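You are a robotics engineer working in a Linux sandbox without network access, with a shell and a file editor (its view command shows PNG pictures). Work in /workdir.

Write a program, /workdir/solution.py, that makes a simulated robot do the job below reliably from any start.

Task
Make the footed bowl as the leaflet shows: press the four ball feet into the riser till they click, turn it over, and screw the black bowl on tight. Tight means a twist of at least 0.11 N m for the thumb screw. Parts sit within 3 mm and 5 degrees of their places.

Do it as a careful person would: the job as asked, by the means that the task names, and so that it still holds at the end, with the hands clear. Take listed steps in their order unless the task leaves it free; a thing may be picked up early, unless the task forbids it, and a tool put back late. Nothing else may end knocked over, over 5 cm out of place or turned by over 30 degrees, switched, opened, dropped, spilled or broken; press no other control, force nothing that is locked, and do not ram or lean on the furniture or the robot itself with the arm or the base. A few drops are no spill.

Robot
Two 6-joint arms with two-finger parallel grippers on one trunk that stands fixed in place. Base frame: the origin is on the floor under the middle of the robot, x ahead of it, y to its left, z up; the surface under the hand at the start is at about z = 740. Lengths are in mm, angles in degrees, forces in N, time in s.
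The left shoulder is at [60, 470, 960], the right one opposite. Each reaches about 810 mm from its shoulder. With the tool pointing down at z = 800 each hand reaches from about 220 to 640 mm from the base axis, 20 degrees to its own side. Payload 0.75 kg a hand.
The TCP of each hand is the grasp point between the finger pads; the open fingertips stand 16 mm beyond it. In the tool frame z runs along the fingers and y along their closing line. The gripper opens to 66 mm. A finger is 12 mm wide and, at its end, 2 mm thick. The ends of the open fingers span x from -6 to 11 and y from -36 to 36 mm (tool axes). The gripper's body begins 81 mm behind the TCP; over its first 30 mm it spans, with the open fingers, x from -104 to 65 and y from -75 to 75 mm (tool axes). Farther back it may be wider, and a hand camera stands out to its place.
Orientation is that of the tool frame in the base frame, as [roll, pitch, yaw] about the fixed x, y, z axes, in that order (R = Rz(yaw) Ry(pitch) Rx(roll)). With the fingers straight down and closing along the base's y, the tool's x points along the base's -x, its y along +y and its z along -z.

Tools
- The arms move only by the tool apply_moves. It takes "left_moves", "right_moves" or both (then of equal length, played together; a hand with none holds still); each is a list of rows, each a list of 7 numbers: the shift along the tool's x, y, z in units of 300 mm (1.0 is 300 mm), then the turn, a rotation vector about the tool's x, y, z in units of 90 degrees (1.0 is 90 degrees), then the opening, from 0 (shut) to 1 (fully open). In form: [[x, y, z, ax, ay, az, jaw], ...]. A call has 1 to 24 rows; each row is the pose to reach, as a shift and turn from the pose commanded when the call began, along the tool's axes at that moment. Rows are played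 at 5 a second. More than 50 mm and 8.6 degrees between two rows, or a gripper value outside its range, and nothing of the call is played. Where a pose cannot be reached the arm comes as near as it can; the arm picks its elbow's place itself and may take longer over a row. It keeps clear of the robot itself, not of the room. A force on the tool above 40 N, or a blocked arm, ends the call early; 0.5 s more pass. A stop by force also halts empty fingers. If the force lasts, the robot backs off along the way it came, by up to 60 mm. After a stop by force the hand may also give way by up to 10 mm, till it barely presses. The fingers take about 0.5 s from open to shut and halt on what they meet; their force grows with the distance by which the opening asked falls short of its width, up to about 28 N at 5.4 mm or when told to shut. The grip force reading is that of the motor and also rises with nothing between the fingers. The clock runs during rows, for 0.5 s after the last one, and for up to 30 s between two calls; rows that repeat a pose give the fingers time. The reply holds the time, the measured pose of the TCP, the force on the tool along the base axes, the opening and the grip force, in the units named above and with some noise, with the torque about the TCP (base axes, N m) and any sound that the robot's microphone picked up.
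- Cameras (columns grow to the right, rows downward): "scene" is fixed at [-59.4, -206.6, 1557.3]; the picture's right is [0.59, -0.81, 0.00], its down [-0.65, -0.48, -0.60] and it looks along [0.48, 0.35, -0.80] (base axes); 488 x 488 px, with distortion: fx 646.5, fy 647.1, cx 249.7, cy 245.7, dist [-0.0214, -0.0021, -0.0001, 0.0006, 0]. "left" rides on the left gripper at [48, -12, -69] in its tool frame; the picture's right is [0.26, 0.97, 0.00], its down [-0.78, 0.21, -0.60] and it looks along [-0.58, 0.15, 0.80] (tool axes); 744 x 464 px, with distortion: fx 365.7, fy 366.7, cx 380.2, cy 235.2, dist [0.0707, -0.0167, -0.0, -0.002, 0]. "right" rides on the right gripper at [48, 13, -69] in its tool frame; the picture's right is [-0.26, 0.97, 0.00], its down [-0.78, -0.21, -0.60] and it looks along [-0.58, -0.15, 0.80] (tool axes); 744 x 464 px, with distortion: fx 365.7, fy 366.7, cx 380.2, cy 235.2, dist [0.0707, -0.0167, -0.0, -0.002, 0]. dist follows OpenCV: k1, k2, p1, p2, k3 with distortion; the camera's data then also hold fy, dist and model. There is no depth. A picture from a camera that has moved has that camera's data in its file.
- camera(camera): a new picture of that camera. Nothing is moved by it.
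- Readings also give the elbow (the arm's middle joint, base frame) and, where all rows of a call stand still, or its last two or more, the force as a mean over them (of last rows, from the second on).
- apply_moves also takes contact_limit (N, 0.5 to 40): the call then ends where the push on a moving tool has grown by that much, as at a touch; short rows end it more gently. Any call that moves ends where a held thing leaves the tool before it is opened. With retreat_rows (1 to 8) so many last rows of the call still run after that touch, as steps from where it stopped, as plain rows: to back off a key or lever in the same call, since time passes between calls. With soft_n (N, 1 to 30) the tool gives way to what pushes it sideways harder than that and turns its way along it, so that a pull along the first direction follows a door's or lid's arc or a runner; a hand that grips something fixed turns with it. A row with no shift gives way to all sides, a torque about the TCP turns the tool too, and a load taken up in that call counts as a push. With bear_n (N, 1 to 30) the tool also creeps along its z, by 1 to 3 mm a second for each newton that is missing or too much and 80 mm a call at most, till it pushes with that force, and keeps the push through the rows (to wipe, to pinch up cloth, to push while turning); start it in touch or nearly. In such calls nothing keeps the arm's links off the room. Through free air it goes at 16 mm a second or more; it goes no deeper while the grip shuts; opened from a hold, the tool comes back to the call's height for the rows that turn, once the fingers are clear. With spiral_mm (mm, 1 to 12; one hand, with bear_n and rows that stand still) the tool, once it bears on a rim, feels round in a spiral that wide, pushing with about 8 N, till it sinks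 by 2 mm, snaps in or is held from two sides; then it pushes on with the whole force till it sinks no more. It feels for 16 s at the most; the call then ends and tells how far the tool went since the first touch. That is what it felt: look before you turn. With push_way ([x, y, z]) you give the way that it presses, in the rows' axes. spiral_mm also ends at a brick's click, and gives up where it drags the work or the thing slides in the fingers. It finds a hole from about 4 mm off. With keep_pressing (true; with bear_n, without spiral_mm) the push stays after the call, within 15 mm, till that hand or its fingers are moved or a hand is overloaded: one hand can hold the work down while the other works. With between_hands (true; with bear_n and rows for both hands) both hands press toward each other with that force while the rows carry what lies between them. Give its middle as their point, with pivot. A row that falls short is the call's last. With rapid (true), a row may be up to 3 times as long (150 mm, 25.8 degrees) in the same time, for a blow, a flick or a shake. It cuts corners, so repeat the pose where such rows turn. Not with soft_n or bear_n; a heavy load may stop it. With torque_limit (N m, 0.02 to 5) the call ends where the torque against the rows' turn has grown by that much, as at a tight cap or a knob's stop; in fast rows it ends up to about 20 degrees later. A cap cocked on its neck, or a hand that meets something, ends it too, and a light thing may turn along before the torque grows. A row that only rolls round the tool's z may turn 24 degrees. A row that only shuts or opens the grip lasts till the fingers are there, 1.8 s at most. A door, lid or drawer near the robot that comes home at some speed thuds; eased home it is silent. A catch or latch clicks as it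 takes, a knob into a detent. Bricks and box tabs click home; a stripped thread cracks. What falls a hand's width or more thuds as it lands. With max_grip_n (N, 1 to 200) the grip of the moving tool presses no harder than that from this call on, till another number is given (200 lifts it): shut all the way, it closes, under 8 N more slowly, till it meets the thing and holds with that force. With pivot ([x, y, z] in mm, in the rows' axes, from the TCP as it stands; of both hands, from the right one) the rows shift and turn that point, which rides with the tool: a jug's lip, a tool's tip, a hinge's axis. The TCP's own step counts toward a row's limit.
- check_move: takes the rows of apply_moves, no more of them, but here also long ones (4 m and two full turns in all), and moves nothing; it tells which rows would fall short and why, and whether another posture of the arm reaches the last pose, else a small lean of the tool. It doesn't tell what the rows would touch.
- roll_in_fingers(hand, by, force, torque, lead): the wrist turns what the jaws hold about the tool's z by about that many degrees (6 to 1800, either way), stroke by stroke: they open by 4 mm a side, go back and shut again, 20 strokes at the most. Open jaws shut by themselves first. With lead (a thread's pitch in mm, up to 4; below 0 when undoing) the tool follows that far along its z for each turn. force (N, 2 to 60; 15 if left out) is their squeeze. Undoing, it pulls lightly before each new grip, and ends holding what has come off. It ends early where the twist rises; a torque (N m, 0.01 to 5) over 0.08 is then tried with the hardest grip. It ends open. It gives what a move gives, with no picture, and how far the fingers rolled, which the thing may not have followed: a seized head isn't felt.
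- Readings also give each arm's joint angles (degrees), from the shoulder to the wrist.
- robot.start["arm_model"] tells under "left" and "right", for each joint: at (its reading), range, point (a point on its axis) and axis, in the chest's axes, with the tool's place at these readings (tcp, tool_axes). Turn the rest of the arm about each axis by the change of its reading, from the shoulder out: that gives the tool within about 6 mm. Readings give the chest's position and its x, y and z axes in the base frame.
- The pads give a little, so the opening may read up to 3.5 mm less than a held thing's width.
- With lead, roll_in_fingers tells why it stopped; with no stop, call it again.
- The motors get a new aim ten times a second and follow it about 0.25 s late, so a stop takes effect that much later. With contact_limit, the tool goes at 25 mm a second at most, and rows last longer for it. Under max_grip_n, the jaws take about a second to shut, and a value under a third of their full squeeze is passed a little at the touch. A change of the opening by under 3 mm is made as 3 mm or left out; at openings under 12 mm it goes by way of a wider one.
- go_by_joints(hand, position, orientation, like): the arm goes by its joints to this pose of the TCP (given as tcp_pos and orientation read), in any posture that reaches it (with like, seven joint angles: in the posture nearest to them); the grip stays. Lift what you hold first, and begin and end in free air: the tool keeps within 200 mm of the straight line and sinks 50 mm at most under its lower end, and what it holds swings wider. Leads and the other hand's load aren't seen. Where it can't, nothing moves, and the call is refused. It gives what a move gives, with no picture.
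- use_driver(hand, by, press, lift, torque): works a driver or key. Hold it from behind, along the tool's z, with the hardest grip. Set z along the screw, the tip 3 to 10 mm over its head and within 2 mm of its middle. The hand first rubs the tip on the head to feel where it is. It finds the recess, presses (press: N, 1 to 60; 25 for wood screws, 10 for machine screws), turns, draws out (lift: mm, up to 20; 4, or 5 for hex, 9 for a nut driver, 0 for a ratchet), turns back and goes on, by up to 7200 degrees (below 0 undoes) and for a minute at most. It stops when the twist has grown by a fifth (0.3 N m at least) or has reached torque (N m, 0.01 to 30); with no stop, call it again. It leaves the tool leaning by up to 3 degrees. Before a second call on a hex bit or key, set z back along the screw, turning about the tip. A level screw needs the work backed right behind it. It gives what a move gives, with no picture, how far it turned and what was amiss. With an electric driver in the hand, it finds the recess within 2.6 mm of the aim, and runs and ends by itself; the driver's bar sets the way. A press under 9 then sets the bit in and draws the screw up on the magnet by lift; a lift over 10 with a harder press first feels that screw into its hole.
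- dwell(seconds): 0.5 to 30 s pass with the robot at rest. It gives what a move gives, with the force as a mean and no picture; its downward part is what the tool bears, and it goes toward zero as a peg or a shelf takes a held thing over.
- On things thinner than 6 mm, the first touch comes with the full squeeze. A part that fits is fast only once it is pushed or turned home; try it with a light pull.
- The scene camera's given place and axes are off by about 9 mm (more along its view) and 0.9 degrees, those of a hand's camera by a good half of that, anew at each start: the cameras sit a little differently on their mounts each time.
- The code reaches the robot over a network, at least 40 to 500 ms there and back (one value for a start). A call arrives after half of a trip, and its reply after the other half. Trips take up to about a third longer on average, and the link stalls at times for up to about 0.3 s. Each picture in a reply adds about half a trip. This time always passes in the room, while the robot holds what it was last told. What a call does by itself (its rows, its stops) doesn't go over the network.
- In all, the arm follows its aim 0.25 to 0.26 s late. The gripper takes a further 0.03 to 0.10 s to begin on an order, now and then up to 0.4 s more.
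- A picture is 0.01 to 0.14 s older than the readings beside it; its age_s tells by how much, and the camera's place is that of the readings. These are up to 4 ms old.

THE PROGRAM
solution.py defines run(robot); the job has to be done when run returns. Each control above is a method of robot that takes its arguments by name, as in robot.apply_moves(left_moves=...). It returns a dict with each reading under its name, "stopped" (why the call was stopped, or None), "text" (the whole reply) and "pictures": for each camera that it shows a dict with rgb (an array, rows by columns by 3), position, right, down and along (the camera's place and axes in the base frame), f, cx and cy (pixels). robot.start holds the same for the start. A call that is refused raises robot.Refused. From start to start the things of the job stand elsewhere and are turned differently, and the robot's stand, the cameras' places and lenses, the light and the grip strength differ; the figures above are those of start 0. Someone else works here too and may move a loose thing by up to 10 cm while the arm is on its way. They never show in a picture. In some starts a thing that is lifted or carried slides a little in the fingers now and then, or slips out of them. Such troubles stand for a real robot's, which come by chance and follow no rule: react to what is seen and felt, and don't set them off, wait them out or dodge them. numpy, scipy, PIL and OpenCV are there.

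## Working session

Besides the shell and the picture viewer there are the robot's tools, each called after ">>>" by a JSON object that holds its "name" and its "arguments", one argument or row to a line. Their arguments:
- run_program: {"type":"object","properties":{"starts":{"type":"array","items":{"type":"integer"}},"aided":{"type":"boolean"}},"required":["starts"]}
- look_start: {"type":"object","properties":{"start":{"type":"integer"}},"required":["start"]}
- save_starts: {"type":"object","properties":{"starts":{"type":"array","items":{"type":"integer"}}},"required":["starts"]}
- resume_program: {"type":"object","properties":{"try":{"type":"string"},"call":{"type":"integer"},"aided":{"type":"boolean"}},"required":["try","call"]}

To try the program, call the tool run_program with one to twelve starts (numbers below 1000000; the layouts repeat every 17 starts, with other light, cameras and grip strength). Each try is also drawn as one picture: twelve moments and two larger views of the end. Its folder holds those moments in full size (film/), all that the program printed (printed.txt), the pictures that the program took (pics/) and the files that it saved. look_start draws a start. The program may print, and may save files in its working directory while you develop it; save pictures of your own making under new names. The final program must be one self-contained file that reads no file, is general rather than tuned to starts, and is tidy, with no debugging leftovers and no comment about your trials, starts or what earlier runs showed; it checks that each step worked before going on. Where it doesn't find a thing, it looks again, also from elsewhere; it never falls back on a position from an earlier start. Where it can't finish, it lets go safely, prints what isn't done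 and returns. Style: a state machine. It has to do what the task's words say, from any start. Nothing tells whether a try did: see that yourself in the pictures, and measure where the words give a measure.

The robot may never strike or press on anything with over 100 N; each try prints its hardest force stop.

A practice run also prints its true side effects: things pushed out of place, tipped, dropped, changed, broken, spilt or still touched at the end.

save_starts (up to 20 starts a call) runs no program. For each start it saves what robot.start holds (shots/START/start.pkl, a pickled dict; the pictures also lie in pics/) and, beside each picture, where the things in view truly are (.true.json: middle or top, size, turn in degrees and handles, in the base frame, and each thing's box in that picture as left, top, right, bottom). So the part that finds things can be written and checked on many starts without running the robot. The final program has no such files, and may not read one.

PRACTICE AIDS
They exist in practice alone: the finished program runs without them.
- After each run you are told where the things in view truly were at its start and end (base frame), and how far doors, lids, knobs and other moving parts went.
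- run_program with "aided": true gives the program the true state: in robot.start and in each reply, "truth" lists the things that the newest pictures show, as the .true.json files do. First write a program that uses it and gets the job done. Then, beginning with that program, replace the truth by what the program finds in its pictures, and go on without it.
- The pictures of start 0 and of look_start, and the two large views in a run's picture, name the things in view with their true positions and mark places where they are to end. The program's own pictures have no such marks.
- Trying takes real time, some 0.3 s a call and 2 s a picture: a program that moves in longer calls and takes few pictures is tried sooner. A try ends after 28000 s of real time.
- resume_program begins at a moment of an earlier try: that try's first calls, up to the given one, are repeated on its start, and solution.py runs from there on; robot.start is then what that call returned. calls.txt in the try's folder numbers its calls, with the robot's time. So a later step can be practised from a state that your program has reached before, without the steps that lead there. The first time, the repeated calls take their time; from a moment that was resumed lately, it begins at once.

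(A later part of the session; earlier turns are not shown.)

```bash
cd /workdir; sed -n 1,560p parts/60_job.py
```

```text
# ------------------------------------------------------------------- the job

BALL_GRIP = np.array([4.0, 0.0, 9.0])           # where a ball sits between the fingers
WALL_GRIP = np.array([4.0, 0.0, 7.0])           # where the fingers hold the bowl's wall
WALL_SPOT, WALL_SLOPE = np.array([65.0, 0.0, -9.0]), 13.0       # that spot from the rim's middle; the wall's slope
BOWL_DROOP = rot_x(4.0)                         # how the held bowl hangs by its weight
HEAD_GRIP = np.array([3.0, 0.0, 7.0])           # where the middle of the screw's head sits
TWIST_GRIP = np.array([0.5, 0.0, 4.0])          # the same, on the wrist's axis, for turning it
BALL_PRESS = np.array([3.8, 0.0, 28.1])         # where a ball lies under the shut fingertips
PAST_BOWL = unit([-0.42, -0.40, 1.02])          # the way in which the camera sees past a held bowl
SIGHT_GAP = np.array([13.0, 0.0, 16.0])         # the camera sees best past this point between the fingertips
LEVEL_GRIPS = [(tool_axes(heading, lean, roll), lean) for heading in range(0, 360, 15)
               for lean in (0, 12, 24, 36, 45) for roll in (0, 180) if lean or not roll]
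FIRST_LOOKS = [(380, 130, 1000, 0, -10), (300, 100, 990, -10, -12), (400, 200, 960, -80, 10),
               (450, 150, 990, 0, 0), (400, 150, 960, 70, 0), (330, 60, 940, -45, 15)]

# The held ball's way while the riser is tipped over its rim, and the open fingers' way out from under it:
# distance ahead of the riser's new place, height over the mat, lean of the hand.
TIP_ONTO_RIM = [(64, 120, 55), (62, 97, 57)]
TIP_OVER = [(46, 91, 58), (28, 84, 59)]
TIP_DOWN = [(5, 76, 60), (-28, 50, 65)]
SLIP_OUT = [(-62, 30, 60), (-82, 36, 56), (-100, 80, 45)]
STROKE = 270.0
TIGHT_TWIST = 0.165             # N m over the wrist's own friction; leaves a margin over the 0.11 asked for
RISER_PARTS = ["riser"] + [("fitted", k) for k in range(4)]


class State(Enum):
    SURVEY = auto()
    CHECK_RISER = auto()
    TAKE_FOOT = auto()
    LAY_DOWN = auto()
    FIT_FOOT = auto()
    PRESS_FEET = auto()
    TURN_OVER = auto()
    CHECK_TOP = auto()
    TAKE_BOWL = auto()
    SET_BOWL = auto()
    CHECK_BOWL = auto()
    TAKE_SCREW = auto()
    STAND_SCREW = auto()
    SET_SCREW = auto()
    TIGHTEN = auto()
    FINISH = auto()
    RECOVER = auto()
    DONE = auto()


@dataclass
class Hold:
    """What a hand holds: its middle and its pointing way in the tool's frame, and how it was taken."""
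    arm: Arm
    name: str
    centre: np.ndarray
    way: np.ndarray
    width: float = 0.0
    home: np.ndarray = None

    @property
    def load(self):
        """Balls (x, y, z, radius) that bound the thing."""
        if self.name == "bowl":
            balls = turned_points(self.centre, -self.way, [(52, 14), (24, 36)], 10)
            return np.c_[balls, np.full(len(balls), 16)]
        return np.array([[*self.centre, HEAD_R], [*(self.tip - 4 * self.way), PIN_R]])

    @property
    def tip(self):
        """The middle of the end that goes into its place."""
        return self.centre + {"screw": SCREW_H - HEAD_H / 2, "bowl": BOWL_H}.get(self.name, PIN_END) * self.way

    def upright(self, step):
        """Choices of the tool's axes with which the thing points straight down."""
        return [(rot_z(heading) @ swing(self.way, -UP), 0) for heading in range(0, 360, step)]


class Job:
    """The state machine: each state is the method of its name, and returns the next state."""

    def __init__(self, robot):
        readings = dict(robot.start)
        self.robot, self.room = robot, Room()
        self.left, self.right = Arm(robot, "left", readings), Arm(robot, "right", readings)
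        self.parked = set()
        self.held = None
        self.surveys = self.setbacks = self.retakes = 0
        self.feet, self.mishaps, self.laid = [], [], []
        self.riser, self.heading, self.filled = None, 0.0, np.zeros(4, bool)
        self.clicked, self.holder = [], None
        self.tipped = self.turned = self.bowl_on = self.screw_in = self.tight = False
        self.insert_offset = np.zeros(3)

    # ---- moving and looking

    def travel(self, arm, goal, pace=40.0, **hand):
        """Bring an arm to a posture through free air, with the other arm out of the way."""
        self.park(self.right if arm is self.left else self.left)
        self.parked.discard(arm.side)
        self.move(arm, goal, pace, **hand)

    def move(self, arm, goal, pace, **hand):
        if self.held and self.held.arm is arm:
            hand["load"] = self.held.load
        path = free_path(self.room, arm, arm.q, goal, **hand)
        if path is None:
            raise Setback("no free way for the %s arm" % arm.side)
        arm.follow(path, pace)

    def park(self, arm):
        if arm.side not in self.parked:
            self.move(arm, self.lookout(arm, 380, 470, 1040, 0, 0), 40.0)
            self.parked.add(arm.side)

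    @staticmethod
    def lookout(arm, x, y, z, heading, lean):
        """The posture for a pose given as the left arm's, mirrored for the right one, or None."""
        s = -HANDED[arm.side]
        options = postures(arm.side, np.array([x, s * y, z], float), tool_axes(s * heading, lean))
        return min((q for q in options if strain(q) < 2), key=lambda q: abs(q[3]), default=None)

    def look_at(self, arm, point, distance, unlike=None):
        """A picture of a place from that far off; if an earlier one is given, from another side."""
        sight = unit(SIGHT_GAP - arm.cal.mount)
        choices = [(axes, angle_between(axes @ sight, -UP) / 40 + lean / 60
                    + 8 * self.room.hides(point - distance * axes @ sight, point))
                   for axes, lean in LEVEL_GRIPS if lean < 40]
        if unlike:
            choices = [(axes, cost + max(35 - angle_between(axes @ sight, point - unlike.pos), 0) / 5)
                       for axes, cost in choices]
        reach = best_reach(self.room, arm, point, arm.cal.mount + distance * sight, choices,
                           margin=20, opening=FULL_OPEN)
        if reach is None:
            raise Setback("no place to look from")
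        arm.opening = FULL_OPEN
        self.travel(arm, reach.standoff, opening=FULL_OPEN)
        view = arm.look()
        self.room.take_in([view])
        self.notice_bowl(view)
        return view

    def look_twice(self, place, distance, arm=None):
        """Two pictures of a place from different sides."""
        arm = arm or self.arm_for(place)
        first = self.look_at(arm, place, distance)
        return [first, self.look_at(arm, place, distance, unlike=first)]

    def arm_for(self, place):
        return self.left if span(place, SHOULDER["left"]) < max(span(place, SHOULDER["right"]), 620) else self.right

    def notice_bowl(self, view):
        """Keep track of the bowl, in case it has been moved."""
        if "bowl" in self.room.things:
            old = self.room.things["bowl"][0]
            places = level_grid(old, 120, 8.0)
            rim, score = find_bowl([view], places[self.room.to_leaflet(places) > 40])
            if score > 0.45 and span(rim, old) > 20:
                print("bowl moved", old, rim, score)  #dev
                self.note_bowl(rim)

    def note_bowl(self, rim):
        tilted = self.room.inside_mat(rim) < 25
        self.room.things["bowl"] = (rim, BOWL_R + 5, rim[2] + (20 if tilted else 2))
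        self.room.clear_round(rim, BOWL_R + 10)

    def note_riser(self, top):
        self.riser = top
        self.room.clear_round(top, RISER_R + 6)
        self.room.things["riser"] = (top, RISER_R, top[2])
        for k, socket in enumerate(socket_places(top, self.heading)):
            self.room.things.pop(("fitted", k), None)
            if self.filled[k] and not self.turned:
                self.room.things["fitted", k] = (socket, BALL_R, socket[2] + SEATED + BALL_R)

    def note_feet(self, feet):
        self.feet = feet
        for k in range(12):
            self.room.things.pop(("foot", k), None)
        for k, centre in enumerate(feet[:12]):
            self.room.things["foot", k] = (centre, BALL_R + 1, centre[2] + BALL_R)

    def note_screw(self, middle, height=HEAD_R):
        self.room.things["screw"] = (middle, HEAD_R + 2, middle[2] + height)

    # ---- finding everything

    def survey(self):
        """Look over the whole table with both hands, place everything on it, and see how far the job is."""
        room, views = self.room, []
        wanted = np.full(room.SHAPE, 2.0)
        self.surveys += 1
        for arm in (self.left, self.right):
            own = self.sweep(arm, wanted)
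            if not arm.cal.settled:
                self.settle(arm, own)
            room.take_in(own)
            room.find_mat()
            arm.cal.border = room.mat_middle - room.MAT_WIDTH / 2 - 60
            views += own
        room.shown, room.bare = room.cells_in(views)
        room.find_mat()
        places = room.cells[::2, ::2].reshape(-1, 3)
        places = places[room.within_work(places)]
        heights = [MAT_Z + BOWL_H, BOWL_ON_RISER][:1 + self.turned]
        rim, score = max((find_bowl(views, places[::2] + (z - MAT_Z) * UP) for z in heights), key=lambda o: o[1])
        print("bowl", rim, score)  #dev
        self.bowl_on = bool(score > 0.4 and rim[2] > STANDING_TOP + HEAD_R)
        if score > 0.4:
            self.note_bowl(rim)
        if self.bowl_on:
            top = at_height(rim, STANDING_TOP)
        else:
            places, heights = places[room.inside_mat(places) > 20], [MAT_Z + RISER_H, STANDING_TOP][:1 + self.tipped]
            top, score = max((find_riser(views, places + (z - MAT_Z) * UP) for z in heights), key=lambda o: o[1])
            print("riser", top, score)  #dev
            if score < 0.4:
                raise Setback("the riser was not seen")
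        self.turned = bool(top[2] > MAT_Z + RISER_H + SEATED)
        self.note_riser(top)
        gold = gold_things(views, room, [at_height(top, SCREW_SET - HEAD_H / 2)] if self.screw_in else [])
        gold = [p for p in gold if span(p, top) > RISER_R + 5]
        print("gold", *gold)  #dev
        self.sort_gold(gold)
        return State.CHECK_BOWL if self.bowl_on else State.CHECK_TOP if self.turned else State.CHECK_RISER

    def sort_gold(self, gold):
        """Tell the loose feet from the screw, which is where it was or else is found by a close look."""
        def feet():
            return [p for p in gold if "screw" not in self.room.things or span(p, self.room.things["screw"][0]) > 25]

        self.note_feet(feet())
        if len(self.feet) == len(gold) and not self.screw_in:
            for place in sorted(gold, key=lambda p: -p[2]):
                if self.sight_screw(place):
                    break
            self.note_feet(feet())

    def sweep(self, arm, wanted):
        """Pictures from above, each chosen to show the most of what is still wanted on the arm's side."""
        arm.opening, views = FULL_OPEN, []
        if arm.cal.settled:
            arm.cal.loosen()
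        else:
            arm.cal = Calibration(arm.side, arm.cal.mount, arm.cal.aim)
            for q in self.first_looks(arm):
                self.travel(arm, q)
                views.append(arm.look())
        cells, wanted = self.room.cells[::8, ::8], wanted[::8, ::8]
        work = self.room.within_work(cells - [60, 0, 0] * np.array(not self.left.cal.settled))
        work &= (span(cells, SHOULDER[arm.side]) < 640) & (cells[..., 0] > 220) & (np.abs(cells[..., 1]) < 440)
        for view in views:
            wanted -= arm.would_show(view.q, cells)
        options = [(q, arm.would_show(q, cells)) for q in self.lookouts(arm)]

        def worth(option):
            q, seen = option
            novel = min([length(arm.cal.camera(q)[0] - view.pos) / 60 for view in views] + [1])
            return np.sum(np.maximum(wanted, 0) ** 2 * work * seen) * novel / (1 + np.abs(q - arm.q).max() / 500)

        while len(views) < 12 and worth(best := max(options, key=worth)) > 20:
            self.travel(arm, best[0])
            views.append(arm.look())
            wanted -= best[1]
        print(arm.side, len(views), "views", sum(v.on_grid for v in views), "on grid", arm.cal.finger_fits, "unseen", np.sum((wanted > 1) * work), np.sum((wanted > 0) * work))  #dev
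        return views

    def lookouts(self, arm):
        """Postures well above the table, other ones at each survey."""
        slip = 27 * ((self.surveys - 1) % 3)
        options = [self.lookout(arm, x + slip, y + slip, 990, heading, lean) for x in (270, 350, 430)
                   for y in range(-70, 480, 90) for heading in range(-90, 91, 45) for lean in (-15, 0, 15)]
        return [q for q in options if q is not None and self.room.gap(arm, q) > 40]

    def first_looks(self, arm):
        """Varied postures that show the mat's grid; the right arm goes by what the left one has seen."""
        if arm is self.left:
            slip = 25 * ((self.surveys - 1) % 3)
            options = [self.lookout(arm, x, y + slip, *rest) for x, y, *rest in FIRST_LOOKS]
            return [q for q in options if q is not None]
        frame = slice(arm.cal.HEADING, arm.cal.ORIGIN.stop)
        arm.cal.x[frame], arm.cal.border = self.left.cal.x[frame], self.left.cal.border
        cells = self.room.cells[::8, ::8]
        bare = self.room.bare[::8, ::8] & (self.room.inside_mat(cells) > 0)
        options = [(np.sum(arm.would_show(q, cells) * bare / length(cells - arm.cal.camera(q)[0]) ** 3), q)
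                   for q in self.lookouts(arm)]
        chosen = []
        for _ in range(6):
            chosen.append(max(options, key=lambda o: o[0] * min([length(o[1] - q) for q in chosen] + [60]))[1])
        return chosen[:1] + sorted(chosen[1:], key=lambda q: q[5])

    def settle(self, arm, views):
        """Fix an arm's frame to the mat's grid, the right arm's to the same square as the left's."""
        for view in views:
            arm.place(view)
        if sum(view.on_grid for view in views) < 3:
            raise Setback("the mat's grid was not made out")
        for view in views:
            view.pos, view.axes = arm.cal.camera(view.q)
        offset = self.room.offset_of(views) if arm is self.right else np.zeros(2)
        if offset is None:
            raise Setback("the two hands' pictures were not matched")
        arm.cal.x[arm.cal.ORIGIN] -= offset
        arm.cal.settled = True
        for view in views:
            arm.place(view)

    # ---- the feet

    def check_riser(self):
        """Measure the riser and see which of its sockets are filled."""
        view = self.look_at(self.left, self.riser, 225)
        top = fit_riser(view, self.riser)
        if top is None:
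            raise Setback("the riser is not where it was")
        bore = fit_hole(view, top, BORE_R)
        top = top if bore is None else bore
        heading = socket_heading(view, top)
        if heading is None:
            raise Setback("the riser's sockets were not made out")
        sockets = socket_places(top, heading)
        strays = [ball for ball in balls_on(view, top) if span(sockets, ball).min() > 7]
        self.heading = heading
        self.filled = np.array([has_ball(view, socket + SEATED * UP) and all(span(socket, ball) > 12 for ball in strays)
                                for socket in sockets])
        self.note_riser(top)
        self.note_feet([foot for foot in self.feet if span(foot, top) > RISER_R] + strays)
        print("riser", top, heading, self.filled, bore is not None, strays)  #dev
        if self.filled.sum() > len(self.clicked):
            return State.PRESS_FEET
        return State.TURN_OVER if self.filled.all() else State.TAKE_FOOT

    def fitter(self, name):
        """The arm that puts a foot into its socket, or the screw into its holder."""
        return self.left if name == "foot" else self.arm_for(self.holder)

    def fitting_grasp(self, name, centre, way, skip=()):
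        """The grasp of a lying thing from behind with which it can be put in at once, or None."""
        tilt = angle_between(way, -UP)
        choices = [(tool_axes(bearing(way), lean, 180), (tilt - lean - 45) / 8)
                   for lean in range(12, 41, 2) if 38 < tilt - lean < 57]
        reach = best_reach(self.room, self.fitter(name), centre, BALL_GRIP, choices, back=55, opening=40, skip=skip)
        return reach if reach and reach.gap > 2 and reach.cost < 5 else None

    def carrying_grasp(self, name, centre, way, skip):
        """The arm and the best grasp by which to lay a thing anew."""
        choices = [(axes, lean / 40 + 3 * (way @ axes[:, 1]) ** 2 + max(angle_between(way, axes[:, 2]) - 125, 0) / 8)
                   for axes, lean in LEVEL_GRIPS if abs(way @ axes[:, 1]) < (0.65 if name == "foot" else 0.2)]
        options = [(arm, best_reach(self.room, arm, centre, BALL_GRIP, choices, back=55, opening=40, skip=skip))
                   for arm in (self.left, self.right)]
        options = [(arm, reach) for arm, reach in options if reach]
        if not options:
            raise Setback("a %s lies where no hand can take it" % name)
        return min(options, key=lambda o: o[1].cost + 0.7 * (o[0] is not self.fitter(name)))

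    def pick_up(self, name, key, centre, way, sight):
        """Lift a lying foot or screw, sighting it anew on the way in; true if it is held so that it can be put in."""
        self.room.clear_round(centre, BALL_R + 4)
        self.room.clear_round(centre + 17 * way, PIN_R + 8)
        reach = self.fitting_grasp(name, centre, way, [key]) if centre[2] > MAT_Z + BALL_R - 1 else None
        fitting = reach is not None
        arm, reach = (self.fitter(name), reach) if fitting else self.carrying_grasp(name, centre, way, [key])
        print(name, centre, "tilt %.0f heading %.0f" % (angle_between(way, -UP), bearing(way)), arm.side, "fit" if fitting else "carry", "lean %.0f gap %.1f cost %.1f" % (angle_between(reach.axes[:, 2], -UP), reach.gap, reach.cost))  #dev
        arm.opening = 40
        self.travel(arm, reach.standoff, opening=40)
        centre = sight(arm.look(), centre)
        arm.glide(centre - reach.axes @ (BALL_GRIP + [0, 0, 18]), reach.axes, 12)
        centre = sight(arm.look(), centre)
        self.close_in(arm, reach.axes, BALL_GRIP, centre)
        self.grasp(Hold(arm, name, BALL_GRIP, way @ arm.pose()[1]), 20, 27.5)
        view = arm.look()
        with suppress(Setback):
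            self.held.centre = (sight(view, centre) - view.tool[0]) @ view.tool[1]
        print("   held at", self.held.centre, arm.width)  #dev
        arm.shift(50 * UP)
        return fitting

    @staticmethod
    def sight_foot(view, guess):
        """The middle of the foot that a picture shows near a place, at that place's height."""
        spots = [view.on_level(pixel, guess[2]) for pixel, _ in gold_spots(view)]
        centre = fit_ball(view, min([p for p in spots if span(p, guess) < 18] or [guess], key=lambda p: span(p, guess)))
        if centre is None:
            raise Setback("a foot is not where it was")
        return view.on_level(view.project(centre), guess[2])

    def take_foot(self):
        """Pick up the next loose foot, to fit it if it lies well and else to lay it anew."""
        if not self.feet:
            raise Setback("no loose foot was seen")
        index = min(range(len(self.feet)), key=lambda k: span(self.feet[k], SHOULDER["left"])
                    + 500 * sum(span(self.feet[k], place) < 20 for place in self.mishaps))
        guess = self.feet[index]
        self.mishaps.append(guess)
        sights = [(view, self.sight_foot(view, guess)) for view in self.look_twice(guess, 165)]
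        centre = meet(sights)
        raised = centre[2] - BALL_R - self.room.floor(centre)
        print("   raised %.1f" % raised)  #dev
        if abs(raised) > 13:
            raise Setback("a golden thing is no foot")
        centre[2] -= raised * (abs(raised) < 3)
        way, _ = find_pin([(view, view.on_level(view.project(p), centre[2])) for view, p in sights], resting_ways())
        self.room.things["foot", index] = (centre, BALL_R + 1, centre[2] + BALL_R)
        fitting = self.pick_up("foot", ("foot", index), centre, way, self.sight_foot)
        self.mishaps.pop()
        self.note_feet(self.feet[:index] + self.feet[index + 1:])
        return State.FIT_FOOT if fitting and self.measure_pin(self.held.arm.look()) else State.LAY_DOWN

    def grasp(self, hold, least, most):
        hold.arm.shut_on(hold.name, least, most)
        self.held, hold.width, hold.home = hold, hold.arm.width, hold.arm.q

    def close_in(self, arm, axes, point, target):
        """Bring a point of the tool exactly to a place near by."""
        arm.glide(target - axes @ point, axes, 8)
        goal = arm.goal
        for _ in range(2):
            miss = target - arm.where(point)
            if length(miss) < 1.2:
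                break
            tcp, now = arm.pose()
            goal = goal + 0.8 * (arm.line_to((tcp + miss, now))[-1] - arm.q)
            arm.step(goal)

    def measure_pin(self, view, pale=True):
        """See how the held foot's pin points; true if it can be fitted so."""
        held = self.held
        tcp, axes = view.tool
        seen = fit_ball(view, tcp + axes @ held.centre)
        if seen is None:
            return False
        ways = np.array([axes @ rot_x(side) @ rot_y(lean) @ UP for lean in range(15, 75, 3) for side in range(-21, 22, 3)])
        way, score = find_pin([(view, seen)], ways, pale, None if pale else axes @ held.way)
        held.centre = (view.pos + unit(seen - view.pos) * length(tcp + axes @ held.centre - view.pos) - tcp) @ axes
        if score > 0.5:
            held.way = way @ axes
        print("   in hand", held.centre, (seen - tcp) @ axes, "alpha %.1f side %.1f score %.1f" % (angle_between(held.way, UP), np.degrees(np.arcsin(held.way[1])), score))  #dev
        return score > 0.5 and angle_between(held.way, UP) < 61 and abs(held.way[1]) < 0.2

    def laying_choices(self, heading):
        """Choices of the tool's axes with which the held thing points along a heading, best nearly at rest."""
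        pin = self.held.way
        side = unit(np.cross(pin, np.cross([0, 1.0, 0], pin)))
        in_hand = np.array([np.cross(side, pin), side, pin])
        choices = [(rot_z(heading) @ rot_y(180 - tilt) @ rot_z(roll + half) @ in_hand, (tilt - 74) / 12 + abs(roll) / 50)
                   for tilt in (74, 84, 96, 110, 125) for roll in (-25, 0, 25) for half in (0, 180)]
        return [(axes, cost + lean / 60) for axes, cost in choices if (lean := angle_between(axes[:, 2], -UP)) < 47]

    def lay_down(self):
        """Lay the held foot or screw on a free part of the mat, if possible so that it can be taken for putting in."""
        room, held = self.room, self.held
        arm, here, shoulder = held.arm, held.arm.where(held.centre), SHOULDER[self.fitter(held.name).side]
        spots = room.cells[::12, ::12].reshape(-1, 3) + (BALL_R if held.name == "foot" else HEAD_R) * UP
        spots = spots[(room.inside_mat(spots) > 25) & (room.to_things(spots - 25 * UP) > 42) & room.within_work(spots)]
        costs = (span(spots, here) / 300 + np.maximum(span(spots, shoulder) - 530, 0) / 40
                 + np.maximum(span(spots, SHOULDER[arm.side]) - 560, 0) / 50
                 + sum(1.0 * (span(spots, place) < 40) for place in self.laid))
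        best = None
        for cost, spot in sorted(zip(costs, spots), key=lambda o: o[0])[:40]:
            if best and cost > best[0] - 1:
                break
            headings = np.arange(0, 360, 15)
            grasps = [self.fitting_grasp(held.name, spot, rot_z(heading) @ rot_y(100) @ UP) for heading in headings]
            prices = np.array([grasp.cost / 3 if grasp else 6.0 for grasp in grasps])
            choices = [(axes, extra + price) for heading, price in zip(headings, ndimage.maximum_filter1d(prices, 3, mode="wrap"))
                       for axes, extra in self.laying_choices(heading)]
            reach = best_reach(room, arm, spot, held.centre, choices, rise=45, opening=38)
            if reach and (not best or cost + reach.cost < best[0]):
                best = cost + reach.cost, spot, reach
        if best is None:
            raise Setback("no free place to lay a %s down" % held.name)
        _, spot, reach = best
        print("   lay at", spot, "cost %.1f lean %.0f tilt %.0f heading %.0f" % (best[0], angle_between(reach.axes[:, 2], -UP), angle_between(reach.axes @ held.way, -UP), bearing(reach.axes @ held.way)))  #dev
        self.travel(arm, reach.standoff, 25.0)
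        self.notice_bowl(arm.look())
        self.close_in(arm, reach.axes, held.centre, spot + 0.5 * UP)
        self.let_go(38)
        self.laid.append(spot)
        if held.name == "screw":
            self.note_screw(spot)
            return State.TAKE_SCREW
        self.note_feet(self.feet + [spot])
        return State.TAKE_FOOT

    def let_go(self, opening):
        """Open the holding hand and draw it back along its fingers."""
        arm, self.held = self.held.arm, None
        arm.grip(opening, 3)
        arm.back_off(45, [-arm.pose()[1][:, 2], UP])

    def fit_foot(self):
        """Set the held foot's pin into an empty socket and press it till it clicks."""
        room, held = self.room, self.held
        arm, options = held.arm, []
        for socket in socket_places(self.riser, self.heading)[~self.filled]:
            reach = best_reach(room, arm, socket + SEATED * UP, held.centre, held.upright(10),
                               rise=25, back=35, opening=32, skip=["riser"])
            if reach:
                options.append((reach.cost - span(socket, SHOULDER[arm.side]) / 20, socket, reach))
        if not options:
            raise Setback("no socket can be reached with this foot")
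        _, socket, reach = min(options, key=lambda o: o[0])
        self.travel(arm, reach.standoff, 25.0)
        socket = find_hole(arm.look(), socket, SOCKET_R, 8.0)
        print("   socket", socket, "gap %.1f cost %.1f" % (reach.gap, reach.cost))  #dev
        if socket is None:
            raise Setback("the socket is not where it was")
        arm.clicked = False
        tip, socket = self.feel_into(socket, reach.axes, 6.2, lambda view, guess: find_hole(view, guess, SOCKET_R, 8.0))
        self.press_home(arm, tip.goal_for(at_height(socket, tip.place()[2] - 1)), held.centre)
        if arm.clicked:
            self.clicked.append(socket)
        self.let_go(34)
        self.laid = []
        return State.CHECK_RISER

    def feel_into(self, mouth, axes, depth, locate):
        """Aim the held foot or screw at a hole by pictures and feel its tip in; gives the tip and the hole's place."""
        held = self.held
        arm = held.arm
        for attempt in range(8):
            arm.glide(mouth + 14.5 * UP - axes @ held.tip, axes, 6)
            view = arm.look()
            seen = locate(view, mouth)
            print("   hole", seen)  #dev
            mouth = mouth if seen is None else seen
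            if held.name == "foot":
                self.measure_pin(view, pale=False)
            else:
                self.measure_screw(view)
            if abs(held.way[1]) > 0.3:
                raise Setback("the %s has turned in the fingers" % held.name)
            axes = swing(axes @ held.way, -UP) @ axes
            arm.glide(mouth + 9 * UP - axes @ held.tip, axes, 6)
            tip = Feeler(arm, axes, held.tip)
            if tip.feel_in(mouth + 0.6 * np.sqrt(attempt) * level(137.5 * attempt), depth):
                return tip, mouth
            arm.shift(10 * UP, 6)
        raise Setback("the %s did not find its hole" % held.name)

    @staticmethod
    def press_home(arm, goal, point):
        """Press down harder and harder till a click is heard, and ease off."""
        for push in range(6, 61, 3):
            if arm.clicked or arm.reading("wrist_force")[2] > 33:
                break
            arm.step(goal, push, point)
        print("   pushed", push, arm.clicked, arm.reading("wrist_force"), arm.where(point))  #dev
        arm.step(goal)

    def press_feet(self):
        """Press with the fingertips on the feet that were not heard to click."""
        arm = self.left
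        for k in np.flatnonzero(self.filled):
            socket = socket_places(self.riser, self.heading)[k]
            if any(span(socket, place) < 15 for place in self.clicked):
                continue
            choices = [(axes, lean / 10) for axes, lean in LEVEL_GRIPS if lean < 30]
            ball = socket + SEATED * UP
            reach = best_reach(self.room, arm, ball, BALL_PRESS, choices, rise=30, opening=0, skip=[("fitted", k)])
            if reach is None:
```

```bash
cd /workdir; sed -n 560,1101p parts/60_job.py
```

```text
            if reach is None:
                raise Setback("a foot cannot be reached to press it")
            arm.opening = 0
            self.travel(arm, reach.standoff, opening=0)
            self.close_in(arm, reach.axes, BALL_PRESS, ball + 4 * UP)
            self.close_in(arm, reach.axes, BALL_PRESS, ball + UP)
            arm.clicked = False
            self.press_home(arm, arm.goal, BALL_PRESS)
            self.clicked.append(socket)
            arm.shift(30 * UP)
        self.clicked = list(socket_places(self.riser, self.heading)[self.filled])
        return State.CHECK_RISER

    # ---- turning the riser over

    @staticmethod
    def ball_poses(place, heading, keys):
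        """Tool poses that hold a ball at (distance ahead, height, lean) keys."""
        return [(at_height(place, MAT_Z + height) + ahead * level(heading) - tool_axes(heading, lean) @ BALL_GRIP,
                 tool_axes(heading, lean)) for ahead, height, lean in keys]

    def landings(self):
        """Free places for the turned riser with their costs, the best first: both hands are to work there."""
        room = self.room
        spots = level_grid(at_height(self.riser, MAT_Z + 5), 180, 20.0)
        space = room.to_things(spots - 60 * UP, RISER_PARTS)
        costs = (span(spots, self.riser) / 150 + np.maximum(span(spots, SHOULDER["left"]) - 490, 0) / 25
                 + np.maximum(95 - space, 0) / 15 + np.maximum(115 - room.to_leaflet(spots), 0) / 15)
        if "screw" in room.things and span(room.things["screw"][0], SHOULDER["left"]) > 640:
            costs += np.maximum(span(spots, SHOULDER["right"]) - 630, 0) / 20
        free = (space > RISER_R + 12) & (room.inside_mat(spots) > RISER_R + 20)
        return sorted(zip(costs[free], spots[free]), key=lambda o: o[0])

    def tipping_ways(self, arm, place):
        """The (cost, heading, first posture) of the ways in which an arm can tip the riser onto a place."""
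        room, ways = self.room, []
        for heading in range(-180, 180, 15):
            track = place + np.outer([30, 75], level(heading))
            if (room.to_things(track - 15 * UP, RISER_PARTS) < [RISER_R + 5, 35]).any() or room.inside_mat(track[1]) < 25:
                continue
            poses = self.ball_poses(place, heading, TIP_ONTO_RIM + TIP_OVER + TIP_DOWN + SLIP_OUT)
            lowest = [q for q in arm.cal.postures(*poses[-3]) if room.gap(arm, q, 34, RISER_PARTS) > 2]
            for first in arm.cal.postures(*poses[0]) if lowest else []:
                path = line_path(arm, first, *poses)
                gap = min(room.gap(arm, q, 34, RISER_PARTS) for q in path) if path else 0
                if gap > 2:
                    ways.append((max(strain(q) for q in path) + 2 * max(1 - gap / 8, 0), heading, first))
        return sorted(ways, key=lambda way: way[0])

    def lifting_way(self, arm, place, heading, first):
        """The best ball to lift the riser by: cost, ball, its grasp, and the poses on to where the tipping begins."""
        best = None
        for k, socket in enumerate(socket_places(self.riser, self.heading)):
            outward, ball = self.heading + 90 * k, socket + SEATED * UP
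            swerve = (heading - outward + 180) % 360 - 180
            for lean in (-25, -12, 0, 12):
                reach = best_reach(self.room, arm, ball, BALL_GRIP, [(tool_axes(outward, lean), (lean + 25) / 30)],
                                   back=45, opening=36, skip=["riser", ("fitted", k)])
                if reach is None:
                    continue
                start, end = ball - 25 * level(outward), place + TIP_ONTO_RIM[0][0] * level(heading)
                poses = self.ball_poses(start, outward, [(12, 80, lean), (0, 122, max(lean, 0))])
                for share in np.linspace(0.2, 1, 5):
                    poses += self.ball_poses(start + share * (end - start), outward + share * swerve,
                                             [(0, 122, share * TIP_ONTO_RIM[0][2])])
                path = line_path(arm, reach.standoff, (ball - reach.axes @ BALL_GRIP, reach.axes), *poses)
                if path and np.abs(path[-1] - first).max() < 20:
                    cost = reach.cost + max(strain(q) for q in path) + abs(swerve) / 90
                    if not best or cost < best[0]:
                        best = cost, ball, reach, poses
        return best

    def turn_over(self):
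        """Lift the riser by a ball, stand it on its rim, and tip it over onto its feet."""
        arm, best = self.left, None
        for cost, place in self.landings()[:40]:
            if best and cost > best[0] - 1.5:
                break
            for extra, heading, first in self.tipping_ways(arm, place)[:3]:
                lift = self.lifting_way(arm, place, heading, first)
                if lift and (not best or cost + extra + lift[0] < best[0]):
                    best = cost + extra + lift[0], place, heading, *lift[1:]
        if best is None:
            raise Setback("no room to turn the riser over")
        _, place, heading, ball, reach, poses = best
        print("   tip onto", place, heading, "cost %.1f" % best[0], "ball", ball, "lean %.0f" % angle_between(reach.axes[:, 2], -UP))  #dev
        arm.opening = 36
        self.travel(arm, reach.standoff, opening=36)
        view = arm.look()
        seen = fit_ball(view, ball)
        if seen is None:
            raise Setback("the riser is not where it was")
        ball = view.on_level(view.project(seen), ball[2])
        arm.glide(ball - reach.axes @ (BALL_GRIP + [0, 0, 15]), reach.axes, 10)
        self.close_in(arm, reach.axes, BALL_GRIP, ball)
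        self.grasp(Hold(arm, "riser", BALL_GRIP, UP), 20, 25.5)
        self.tipped = True
        self.probe(arm, "gripped")  #dev
        arm.follow(arm.line_to(*poses), 10)
        self.probe(arm, "hanging")  #dev
        arm.follow(arm.line_to(*self.ball_poses(place, heading, TIP_ONTO_RIM)), 6)
        self.probe(arm, "on rim")  #dev
        arm.follow(arm.line_to(*self.ball_poses(place, heading, TIP_OVER)), 6, push=3.0)
        self.probe(arm, "over")  #dev
        arm.follow(arm.line_to(*self.ball_poses(place, heading, TIP_DOWN)), 6)
        self.probe(arm, "down")  #dev
        self.held = None
        arm.grip(34, 3)
        self.probe(arm, "open")  #dev
        arm.follow(arm.line_to(*self.ball_poses(place, heading, SLIP_OUT)), 6)
        self.probe(arm, "out")  #dev
        self.turned = True
        self.note_riser(at_height(place, STANDING_TOP))
        return State.CHECK_TOP

    def check_top(self):
        """See that the riser stands on its feet, and measure it."""
        view = self.look_at(self.left, self.riser, 225)
        top = fit_riser(view, self.riser, 45.0)
        if top is None or balls_on(view, top - 11 * UP):
            raise Setback("the riser does not stand on its feet")
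        self.note_riser(top)
        print("top", top, find_insert(view, top, 6.0))  #dev
        return State.TAKE_BOWL

    # ---- the bowl

    def sight_bowl(self):
        """The middle of the bowl's rim and its axis, from two sides; also sees whether the screw is in it."""
        if "bowl" not in self.room.things:
            raise Setback("the bowl was not seen")
        views = self.look_twice(self.room.things["bowl"][0], 215, self.left)
        rim, axis, share = fit_bowl(views, self.room.things["bowl"][0], UP, 14.0, 15.0)
        print("bowl", rim, axis * 57.3, share * 100)  #dev
        if share < 0.5:
            raise Setback("the bowl is not where it was")
        self.screw_in = self.bowl_on and "screw" not in self.room.things and self.screw_stands(views, rim, axis)
        holes = [(view, find_bowl_hole(view, rim - BOWL_FLOOR * axis, axis, 5.0)) for view in views]
        holes = [(view, view.project(hole)) for view, hole in holes if hole is not None and not self.screw_in]
        if holes:
            rim, axis, _ = fit_bowl(views, rim, axis, 4.0, 5.0, more=lambda top, way: np.tile(np.concatenate(
                [view.project(top - BOWL_FLOOR * way) - pixel for view, pixel in holes]), 4))
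        print("    ", rim, axis * 57.3, len(holes), self.screw_in)  #dev
        self.note_bowl(rim)
        return rim, axis

    def screw_stands(self, views, rim, axis):
        """Whether the screw stands in the bowl's hole; if it lies in the bowl, its place is noted."""
        top = rim - (BOWL_ON_RISER - SCREW_SET + SCREW_TRAVEL / 2) * axis
        pose = find_screw(views, top, rim[2] - BOWL_FLOOR, 28.0)
        if pose and (abs(pose[1][2]) < 0.7 or span(pose[0], top) > 10):
            self.note_screw(pose[0] - HEAD_H / 2 * pose[1])
            return False
        return has_head(views, top - 2 * axis)

    def take_bowl(self):
        """Pick the bowl up by its wall."""
        arm, best = self.left, None
        rim, axis = self.sight_bowl()
        for lean in (0, 10, 20, 30):
            grasp = rot_y(WALL_SLOPE) @ tool_axes(90, lean)
            hold = Hold(arm, "bowl", WALL_GRIP - WALL_SPOT @ grasp, -UP @ grasp)
            choices = [(swing(UP, axis) @ rot_z(heading) @ grasp, abs(lean - 10) / 12) for heading in range(0, 360, 15)]
            reach = best_reach(self.room, arm, rim, hold.centre, choices, back=50, margin=20, opening=28, skip=["bowl"])
            onward = reach and self.seating_reach(hold)
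            if onward and (not best or reach.cost + onward.cost < best[0]):
                best = reach.cost + onward.cost, reach, hold
        if best is None:
            raise Setback("the bowl stands where the hand cannot take it")
        _, reach, hold = best
        print("   grasp cost %.1f" % best[0], reach.axes[:, 2], hold.centre)  #dev
        arm.opening = 28
        self.travel(arm, reach.standoff, opening=28)
        rim, _, share = fit_bowl([arm.look()], rim, axis, 6.0, 1.0)
        print("   again", rim, share * 100)  #dev
        if share < 0.4:
            raise Setback("the bowl is not where it was")
        arm.glide(rim - reach.axes @ (hold.centre + [0, 0, 20]), reach.axes, 10)
        self.close_in(arm, reach.axes, hold.centre, rim)
        self.grasp(hold, 0.5, 9)
        self.bowl_on = False
        del self.room.things["bowl"]
        tcp, axes = arm.pose()
        hold.centre, hold.way = WALL_GRIP + BOWL_DROOP @ (hold.centre - WALL_GRIP) - [0, 2, 0], BOWL_DROOP @ hold.way
        arm.glide(tcp + 70 * UP, swing(axes @ hold.way, -UP) @ axes, 8)
        return State.SET_BOWL

    def seating_reach(self, hold):
        return best_reach(self.room, hold.arm, self.riser, hold.tip, hold.upright(15), rise=40, margin=20,
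                          opening=28, skip=["riser", "bowl"], load=hold.load)

    def measure_bowl(self, usual):
        """See how the bowl sits in the hand."""
        held = self.held
        held.centre, held.way = fit_held_bowl(held.arm.look(), *usual) or (held.centre, held.way)
        print("   in hand", held.centre, held.way * 57.3, "foot", held.tip, held.arm.width)  #dev

    def sight_riser_past_bowl(self):
        held = self.held
        arm = held.arm
        reach = best_reach(self.room, arm, self.riser, arm.cal.mount + 225 * PAST_BOWL, held.upright(15),
                           margin=20, opening=28, load=held.load)
        if reach is None:
            raise Setback("no place to look at the riser from")
        self.travel(arm, reach.standoff, 15.0)
        top = find_insert(arm.look(), self.riser, 25.0)
        print("   riser", top, "was", self.riser)  #dev
        if top is None:
            raise Setback("the riser is not where it was")
        self.note_riser(top)

    def set_bowl(self):
        """Dip the near edge of the held bowl's foot into the riser's seat, draw it to the seat's wall, and lower the rest."""
        held = self.held
        arm, usual = held.arm, (held.centre, held.way)
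        self.sight_riser_past_bowl()
        self.measure_bowl(usual)
        reach = self.seating_reach(held)
        if reach is None:
            raise Setback("the bowl cannot be brought to the riser")
        self.travel(arm, reach.standoff, 15.0)
        draw = level(bearing(reach.axes @ (WALL_GRIP - held.centre)))

        def pose(height, along, tilt):
            """The tool's pose with the foot's near edge that far over the riser and along from its seated place."""
            way = unit(-UP - np.tan(np.radians(tilt)) * draw)
            axes = swing(reach.axes @ held.way, way) @ reach.axes
            foot = self.riser + height * UP + (FOOT_R + along) * draw - FOOT_R * swing(-UP, way) @ draw
            return foot - axes @ held.tip, axes

        for height in (20, 7):
            self.measure_bowl(usual)
            tcp, axes = pose(height, -8, 8)
            self.close_in(arm, axes, held.tip, tcp + axes @ held.tip)
        self.probe(arm, "over", ("black bowl", "round riser"), held.tip)  #dev
        for key in ((-4.5, -8, 8), (-4.5, 9, 8), (-3.5, 9, 3)):
            arm.glide(*pose(*key), 3)
            self.probe(arm, "seat", ("black bowl", "round riser"), held.tip)  #dev
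        self.let_go(26)
        self.bowl_on, self.insert_offset = True, -2 * draw
        self.note_riser(self.riser + 5 * draw)
        self.note_bowl(at_height(self.riser, BOWL_ON_RISER))
        return State.CHECK_BOWL

    def check_bowl(self):
        """See that the bowl sits level in the seat."""
        rim, axis = self.sight_bowl()
        if rim[2] < BOWL_ON_RISER - 15:
            raise Setback("the bowl is not on the riser")
        if not self.screw_in and angle_between(axis, UP) > 2.6 + 0.3 * self.retakes:
            self.retakes += 1
            return State.TAKE_BOWL
        self.note_riser(at_height(rim, STANDING_TOP))
        return State.TIGHTEN if self.screw_in else State.TAKE_SCREW

    # ---- the screw

    def screw_reach(self, hold):
        return best_reach(self.room, hold.arm, at_height(self.riser, SCREW_SET - SCREW_H), hold.tip, hold.upright(15),
                          rise=60, margin=20, opening=36, skip=["riser", "bowl"])

    def sight_screw(self, place):
        """The middle of the screw's head and the way it points, if it stands in its holder or lies near a place."""
        pose = find_screw(self.look_twice(place, 165), at_height(place, SCREW_TOP), self.room.floor(place), 20.0)
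        print("   screw", pose, fit_screw.last)  #dev
        if pose is None:
            return None
        middle, way = pose[0] - HEAD_H / 2 * pose[1], -pose[1]
        if abs(way[2]) > 0.85 and abs(middle[2] + HEAD_H / 2 - SCREW_TOP) < 7:
            middle, way = at_height(middle, SCREW_TOP - HEAD_H / 2), -UP
            self.holder = at_height(middle, SCREW_TOP - COLLAR_DEPTH)
        self.note_screw(middle, HEAD_R if way[2] > -1 else HEAD_H / 2)
        return middle, way

    @staticmethod
    def sight_head(arm, top, slack, height_slack):
        """The middle of the top of the upright screw's head."""
        views = [arm.look()]
        guesses = [(top, UP), (find_head(views, top, slack), UP)]
        pose = fit_screw(views, guesses, np.array([4, 4, height_slack]), 0.1, standing=True)
        print("   head", pose and pose[0], fit_screw.last)  #dev
        if pose is None:
            raise Setback("the screw is not where it was")
        return pose[0]

    def take_screw(self):
        """Draw the thumb screw out of its holder by its head; one that lies loose is first put back there."""
        seen = "screw" in self.room.things and self.sight_screw(self.room.things["screw"][0])
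        if not seen or self.holder is None:
            self.room.things.pop("screw", None)
            raise Setback("the screw was not seen")
        if seen[1][2] > -1:
            return self.take_loose_screw(*seen)
        top, best = at_height(self.holder, SCREW_TOP), None
        for arm in (self.left, self.right):
            for lean in (24, 32):
                hold = Hold(arm, "screw", HEAD_GRIP, -UP @ tool_axes(0, lean))
                choices = [(tool_axes(heading, lean), lean / 16) for heading in range(0, 360, 15)]
                reach = best_reach(self.room, arm, top - HEAD_H / 2 * UP, HEAD_GRIP, choices, rise=35, back=20,
                                   opening=44, skip=["screw"])
                onward = reach and self.screw_reach(hold)
                if onward and (not best or reach.cost + onward.cost < best[0]):
                    best = reach.cost + onward.cost, reach, hold
        if best is None:
            raise Setback("the screw stands where no hand can take it")
        _, reach, hold = best
        arm = hold.arm
        print("screw", arm.side, "cost %.1f" % best[0], hold.way)  #dev
        arm.opening = 44
        self.travel(arm, reach.standoff, opening=44)
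        for height, slack in ((16, 10.0), (0, 4.0)):
            top = self.sight_head(arm, top, slack, 0.3)
            self.close_in(arm, reach.axes, HEAD_GRIP, top + (height - HEAD_H / 2) * UP)
        self.grasp(hold, 21, 27.5)
        del self.room.things["screw"]
        arm.shift(16 * UP, 4)
        arm.shift(35 * UP)
        return State.SET_SCREW

    def take_loose_screw(self, middle, way):
        way = unit(way * [1, 1, abs(way[2]) > 0.2])

        def sight(view, guess):
            pose = fit_screw([view], [(guess - HEAD_H / 2 * way, -way)], np.array([6.0, 6.0, 0.4]), 4.0)
            print("   loose", pose, fit_screw.last)  #dev
            if pose is None:
                raise Setback("the screw is not where it was")
            return pose[0] - HEAD_H / 2 * pose[1]

        fitting = self.pick_up("screw", "screw", middle, way, sight)
        del self.room.things["screw"]
        self.measure_screw(self.held.arm.look())
        return State.STAND_SCREW if fitting else State.LAY_DOWN

    def measure_screw(self, view):
        """See how the screw sits in the hand; it may have slid or swung between the pads."""
        held = self.held
        tcp, axes = view.tool
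        guesses = [(held.centre + [x, 0, z], held.way) for x in (0, -7, 7) for z in (0, -7, 7)]
        guesses += [(held.centre, rot_y(angle) @ held.way) for angle in (-18, 18)]
        pose = fit_screw([view], [(tcp + axes @ (centre - HEAD_H / 2 * way), -axes @ way) for centre, way in guesses], 4.0, 6.0)
        if pose:
            held.centre, held.way = (pose[0] - HEAD_H / 2 * pose[1] - tcp) @ axes, -pose[1] @ axes
        print("   in hand", held.centre, held.way * 57.3, held.tip, fit_screw.last)  #dev

    def stand_screw(self):
        """Stand the held screw in its holder."""
        held = self.held
        arm = held.arm
        reach = best_reach(self.room, arm, at_height(self.holder, SCREW_TOP - SCREW_H + 2), held.tip, held.upright(15),
                           rise=35, back=30, opening=38)
        if reach is None:
            raise Setback("the screw cannot be brought to its holder")
        self.travel(arm, reach.standoff, 25.0)
        mouth = find_hole(arm.look(), self.holder, HOLDER_HOLE_R, 10.0)
        if mouth is None:
            raise Setback("the screw's holder is not where it was")
        _, mouth = self.feel_into(mouth, reach.axes, 7.0, lambda view, guess: find_hole(view, guess, HOLDER_HOLE_R, 4.0))
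        self.let_go(38)
        self.note_screw(at_height(mouth, SCREW_TOP - HEAD_H / 2), HEAD_H / 2)
        return State.CHECK_BOWL

    def set_screw(self):
        """Put the screw through the bowl's floor and stand it in the riser's thread."""
        held = self.held
        arm, reach = held.arm, self.screw_reach(held)
        if reach is None:
            raise Setback("the screw cannot be brought to the bowl")
        self.travel(arm, reach.standoff, 25.0)
        view = arm.look()
        rim, _, share = fit_bowl([view], at_height(self.riser, BOWL_ON_RISER), UP, np.array([8.0, 8.0, 0.5]), 0.3)
        print("   rim", rim, share * 100)  #dev
        if share < 0.4:
            raise Setback("the bowl is not where it was")
        self.measure_screw(view)
        if angle_between(held.way, UP) > 38:
            return State.STAND_SCREW
        mouth, axes = at_height(rim, BOWL_ON_RISER - BOWL_FLOOR), swing(reach.axes @ held.way, -UP) @ reach.axes
        arm.glide(mouth + 26 * UP - axes @ held.tip, axes, 8)
        seen = find_bowl_hole(arm.look(), mouth, UP, 5.0)
        tip, mouth = self.feel_into(mouth if seen is None else seen, axes, 3.0,
                                    lambda view, guess: find_bowl_hole(view, guess, UP, 2.5))
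        for step in range(6):
            tip.circle(mouth + self.insert_offset - 5 * UP, step)
            print("      ", tip.place() - mouth)  #dev
        tip.aim(at_height(mouth + self.insert_offset, tip.place()[2]))
        self.probe(arm, "set", ("thumb screw", "black bowl", "round riser"), held.tip)  #dev
        self.held, self.screw_in = None, True
        arm.grip(40, 3)
        arm.shift(70 * UP)
        return State.TIGHTEN

    def over_screw(self, top):
        """Bring a hand straight over the screw with its wrist wound back; gives the arm and its own friction."""
        options = [(strain(q * [1, 1, 1, 1, 1, 0]) + abs(q[5] + 157 * HANDED[arm.side]) / 5 + (arm is self.right), arm, q)
                   for arm in (self.left, self.right) for heading in range(0, 360, 5)
                   if arm.cal.postures(top - 12 * UP, tool_axes(heading))
                   for q in arm.cal.postures(top + 50 * UP, tool_axes(heading)) if abs(q[3]) < 90]
        if not options:
            raise Setback("no hand reaches straight over the screw")
        _, arm, q = min(options, key=lambda o: o[0])
        arm.opening = 44
        self.travel(arm, q, opening=44)
        return arm, np.mean([arm.twist(5.5, rest=1) for _ in range(4)])

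    @staticmethod
    def stroke(arm, idle):
        """Turn the held head on by a stroke, or till it is tight; gives the angle and the last twist."""
        turned, twists = 0.0, [0.0] * 3
        while turned < STROKE and np.mean(twists[-3:]) < TIGHT_TWIST:
            by = min(15.0 if twists[-1] > 0.1 else 45.0, STROKE - turned)
            twists.append(arm.twist(by, rest=1) - idle)
            turned += by
        print("   stroke", turned, "idle %.3f" % idle, *("%.2f" % t for t in twists[3:]), arm.reading("wrist_force"), arm.width)  #dev
        return turned, np.mean(twists[-3:])

    def tighten(self):
        """Turn the screw stroke by stroke, pressing down so that the riser does not turn along."""
        top = at_height(self.riser, SCREW_SET - SCREW_TRAVEL / 2)
        arm, idle = self.over_screw(top)
        axes = tool_axes(bearing(-arm.pose()[1][:, 0]))
        top = self.sight_head(arm, top, 7.0, 2.0)
        self.close_in(arm, axes, TWIST_GRIP, top + 13 * UP)
        push, heights = 15.0, []
        while not self.tight:
            top = self.sight_head(arm, top, 4.0, 1.0)
            heights.append(top[2])
            if len(heights) > 16:
                raise Setback("the screw does not go in")
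            self.close_in(arm, axes, TWIST_GRIP, top - HEAD_H / 2 * UP)
            arm.shut_on("screw", 21, 27.5)
            if len(heights) % 4 == 0 and heights[-4] - heights[-1] < 0.8 and top[2] > SCREW_SET - 2:
                head = Feeler(arm, axes, TWIST_GRIP)
                for step in range(10):
                    head.circle(top - HEAD_H / 2 * UP, step)
            for share in (0.5, 1.0):
                arm.step(arm.goal, share * push, TWIST_GRIP)
            turned, twist = self.stroke(arm, idle)
            self.probe(arm, "turned", ("thumb screw", "round riser"), TWIST_GRIP)  #dev
            arm.step(arm.goal)
            stiff = twist >= (TIGHT_TWIST if push < 25 else 0.13)
            self.tight = stiff and top[2] < max(SCREW_SET, heights[0]) - 2.6
            if stiff and not self.tight:        # stuck high up, so cross-threaded: turn it out again
                arm.twist(-turned)
                turned = 0.0
            arm.grip(40, 2)
            if not self.tight:
                push = min(push + 5 * (twist > 0.08), 25.0)
                for _ in range(2):
                    arm.twist(-turned / 2)
        arm.shift(70 * UP)
        self.note_riser(at_height(top, STANDING_TOP))
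        self.note_bowl(at_height(top, BOWL_ON_RISER))
        return State.FINISH

    def finish(self):
        """See that the bowl stands level with the screw in it, and take the hands away."""
        rim, axis = self.sight_bowl()
        if not self.screw_in or angle_between(axis, UP) > 5:
            self.tight = False
            raise Setback("the bowl is not screwed on")
        self.park(self.left)
        self.park(self.right)
        return State.DONE

    # ---- setbacks

    def withdraw(self, arm):
        """Take a hand up out of the work, with what it still holds."""
        if arm.astray:
            arm.resync()
        held = self.held if self.held and self.held.arm is arm else None
        if held and held.name == "riser" and arm.width > held.width / 2:
            arm.shift(min(MAT_Z + 92 - arm.where(BALL_GRIP)[2], 0) * UP, 6)
        if held and (arm.width < held.width / 2 or held.name == "riser"):
            self.held = held = None
        tcp, axes = arm.pose()
        if tcp[2] < BOWL_ON_RISER + 20:
            if not held:
                arm.grip(max(arm.opening, min(arm.width + 12, FULL_OPEN)), 3)
            arm.back_off(55, [UP, -axes[:, 2]] if held or self.bowl_on else [unit(UP - axes[:, 2]), UP, -axes[:, 2]])

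    def put_down(self):
        """Put the held bowl or screw back where it was taken from, or lay a foot or a screw held askew on the mat."""
        held = self.held
        if held.name == "bowl":
            arm = held.arm
            tcp, axes = arm.cal.tool(held.home)
            self.travel(arm, (line_path(arm, held.home, (tcp + 60 * UP, axes)) or [held.home])[-1], 15.0)
            self.close_in(arm, axes, np.zeros(3), tcp + 15 * UP)
            arm.glide(tcp, axes, 4)
            self.let_go(held.width + 18)
        elif held.name == "screw" and angle_between(held.way, UP) < 57:
            self.stand_screw()
        else:
            self.lay_down()

    def recover(self):
        """Get the hands clear, put down what they hold, and look afresh."""
        for arm in (self.left, self.right):
            self.withdraw(arm)
        if self.held:
            self.put_down()
        return State.SURVEY

    def give_up(self):
        for step in (self.recover, lambda: self.park(self.left), lambda: self.park(self.right)):
            self.attempt(step)
        steps = {"the four feet pressed into the riser": len(self.clicked) >= 4 or self.turned,
                 "the riser turned over": self.turned, "the bowl set on the riser": self.bowl_on,
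                 "the screw tightened": self.tight}
        print("Not done: " + (", ".join(step for step, done in steps.items() if not done) or "the last check"))

    def attempt(self, step):
        """What a step returns, or None after a setback."""
        try:
            return step()
        except (Setback, self.robot.Refused, ValueError, cv2.error) as trouble:
            if not isinstance(trouble, Setback): print(traceback.format_exc())  #dev
            print("Setback in %s: %s" % (step.__name__, trouble))
            self.setbacks += 1
            return None

    def run(self):
        state = State.SURVEY
        furthest = 0
        for _ in range(200):
            self.entering(state)  #dev
            state = self.attempt(getattr(self, state.name.lower())) or State.RECOVER
            if state is State.DONE:
                print("Done: the footed bowl is made.")
                return
            progress = len(self.clicked) + self.turned + self.bowl_on + self.screw_in
            if progress > furthest:
                furthest, self.setbacks = progress, 0
            if self.setbacks >= 8:
                break
        self.give_up()


def run(robot):
    Job(robot).run()
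```

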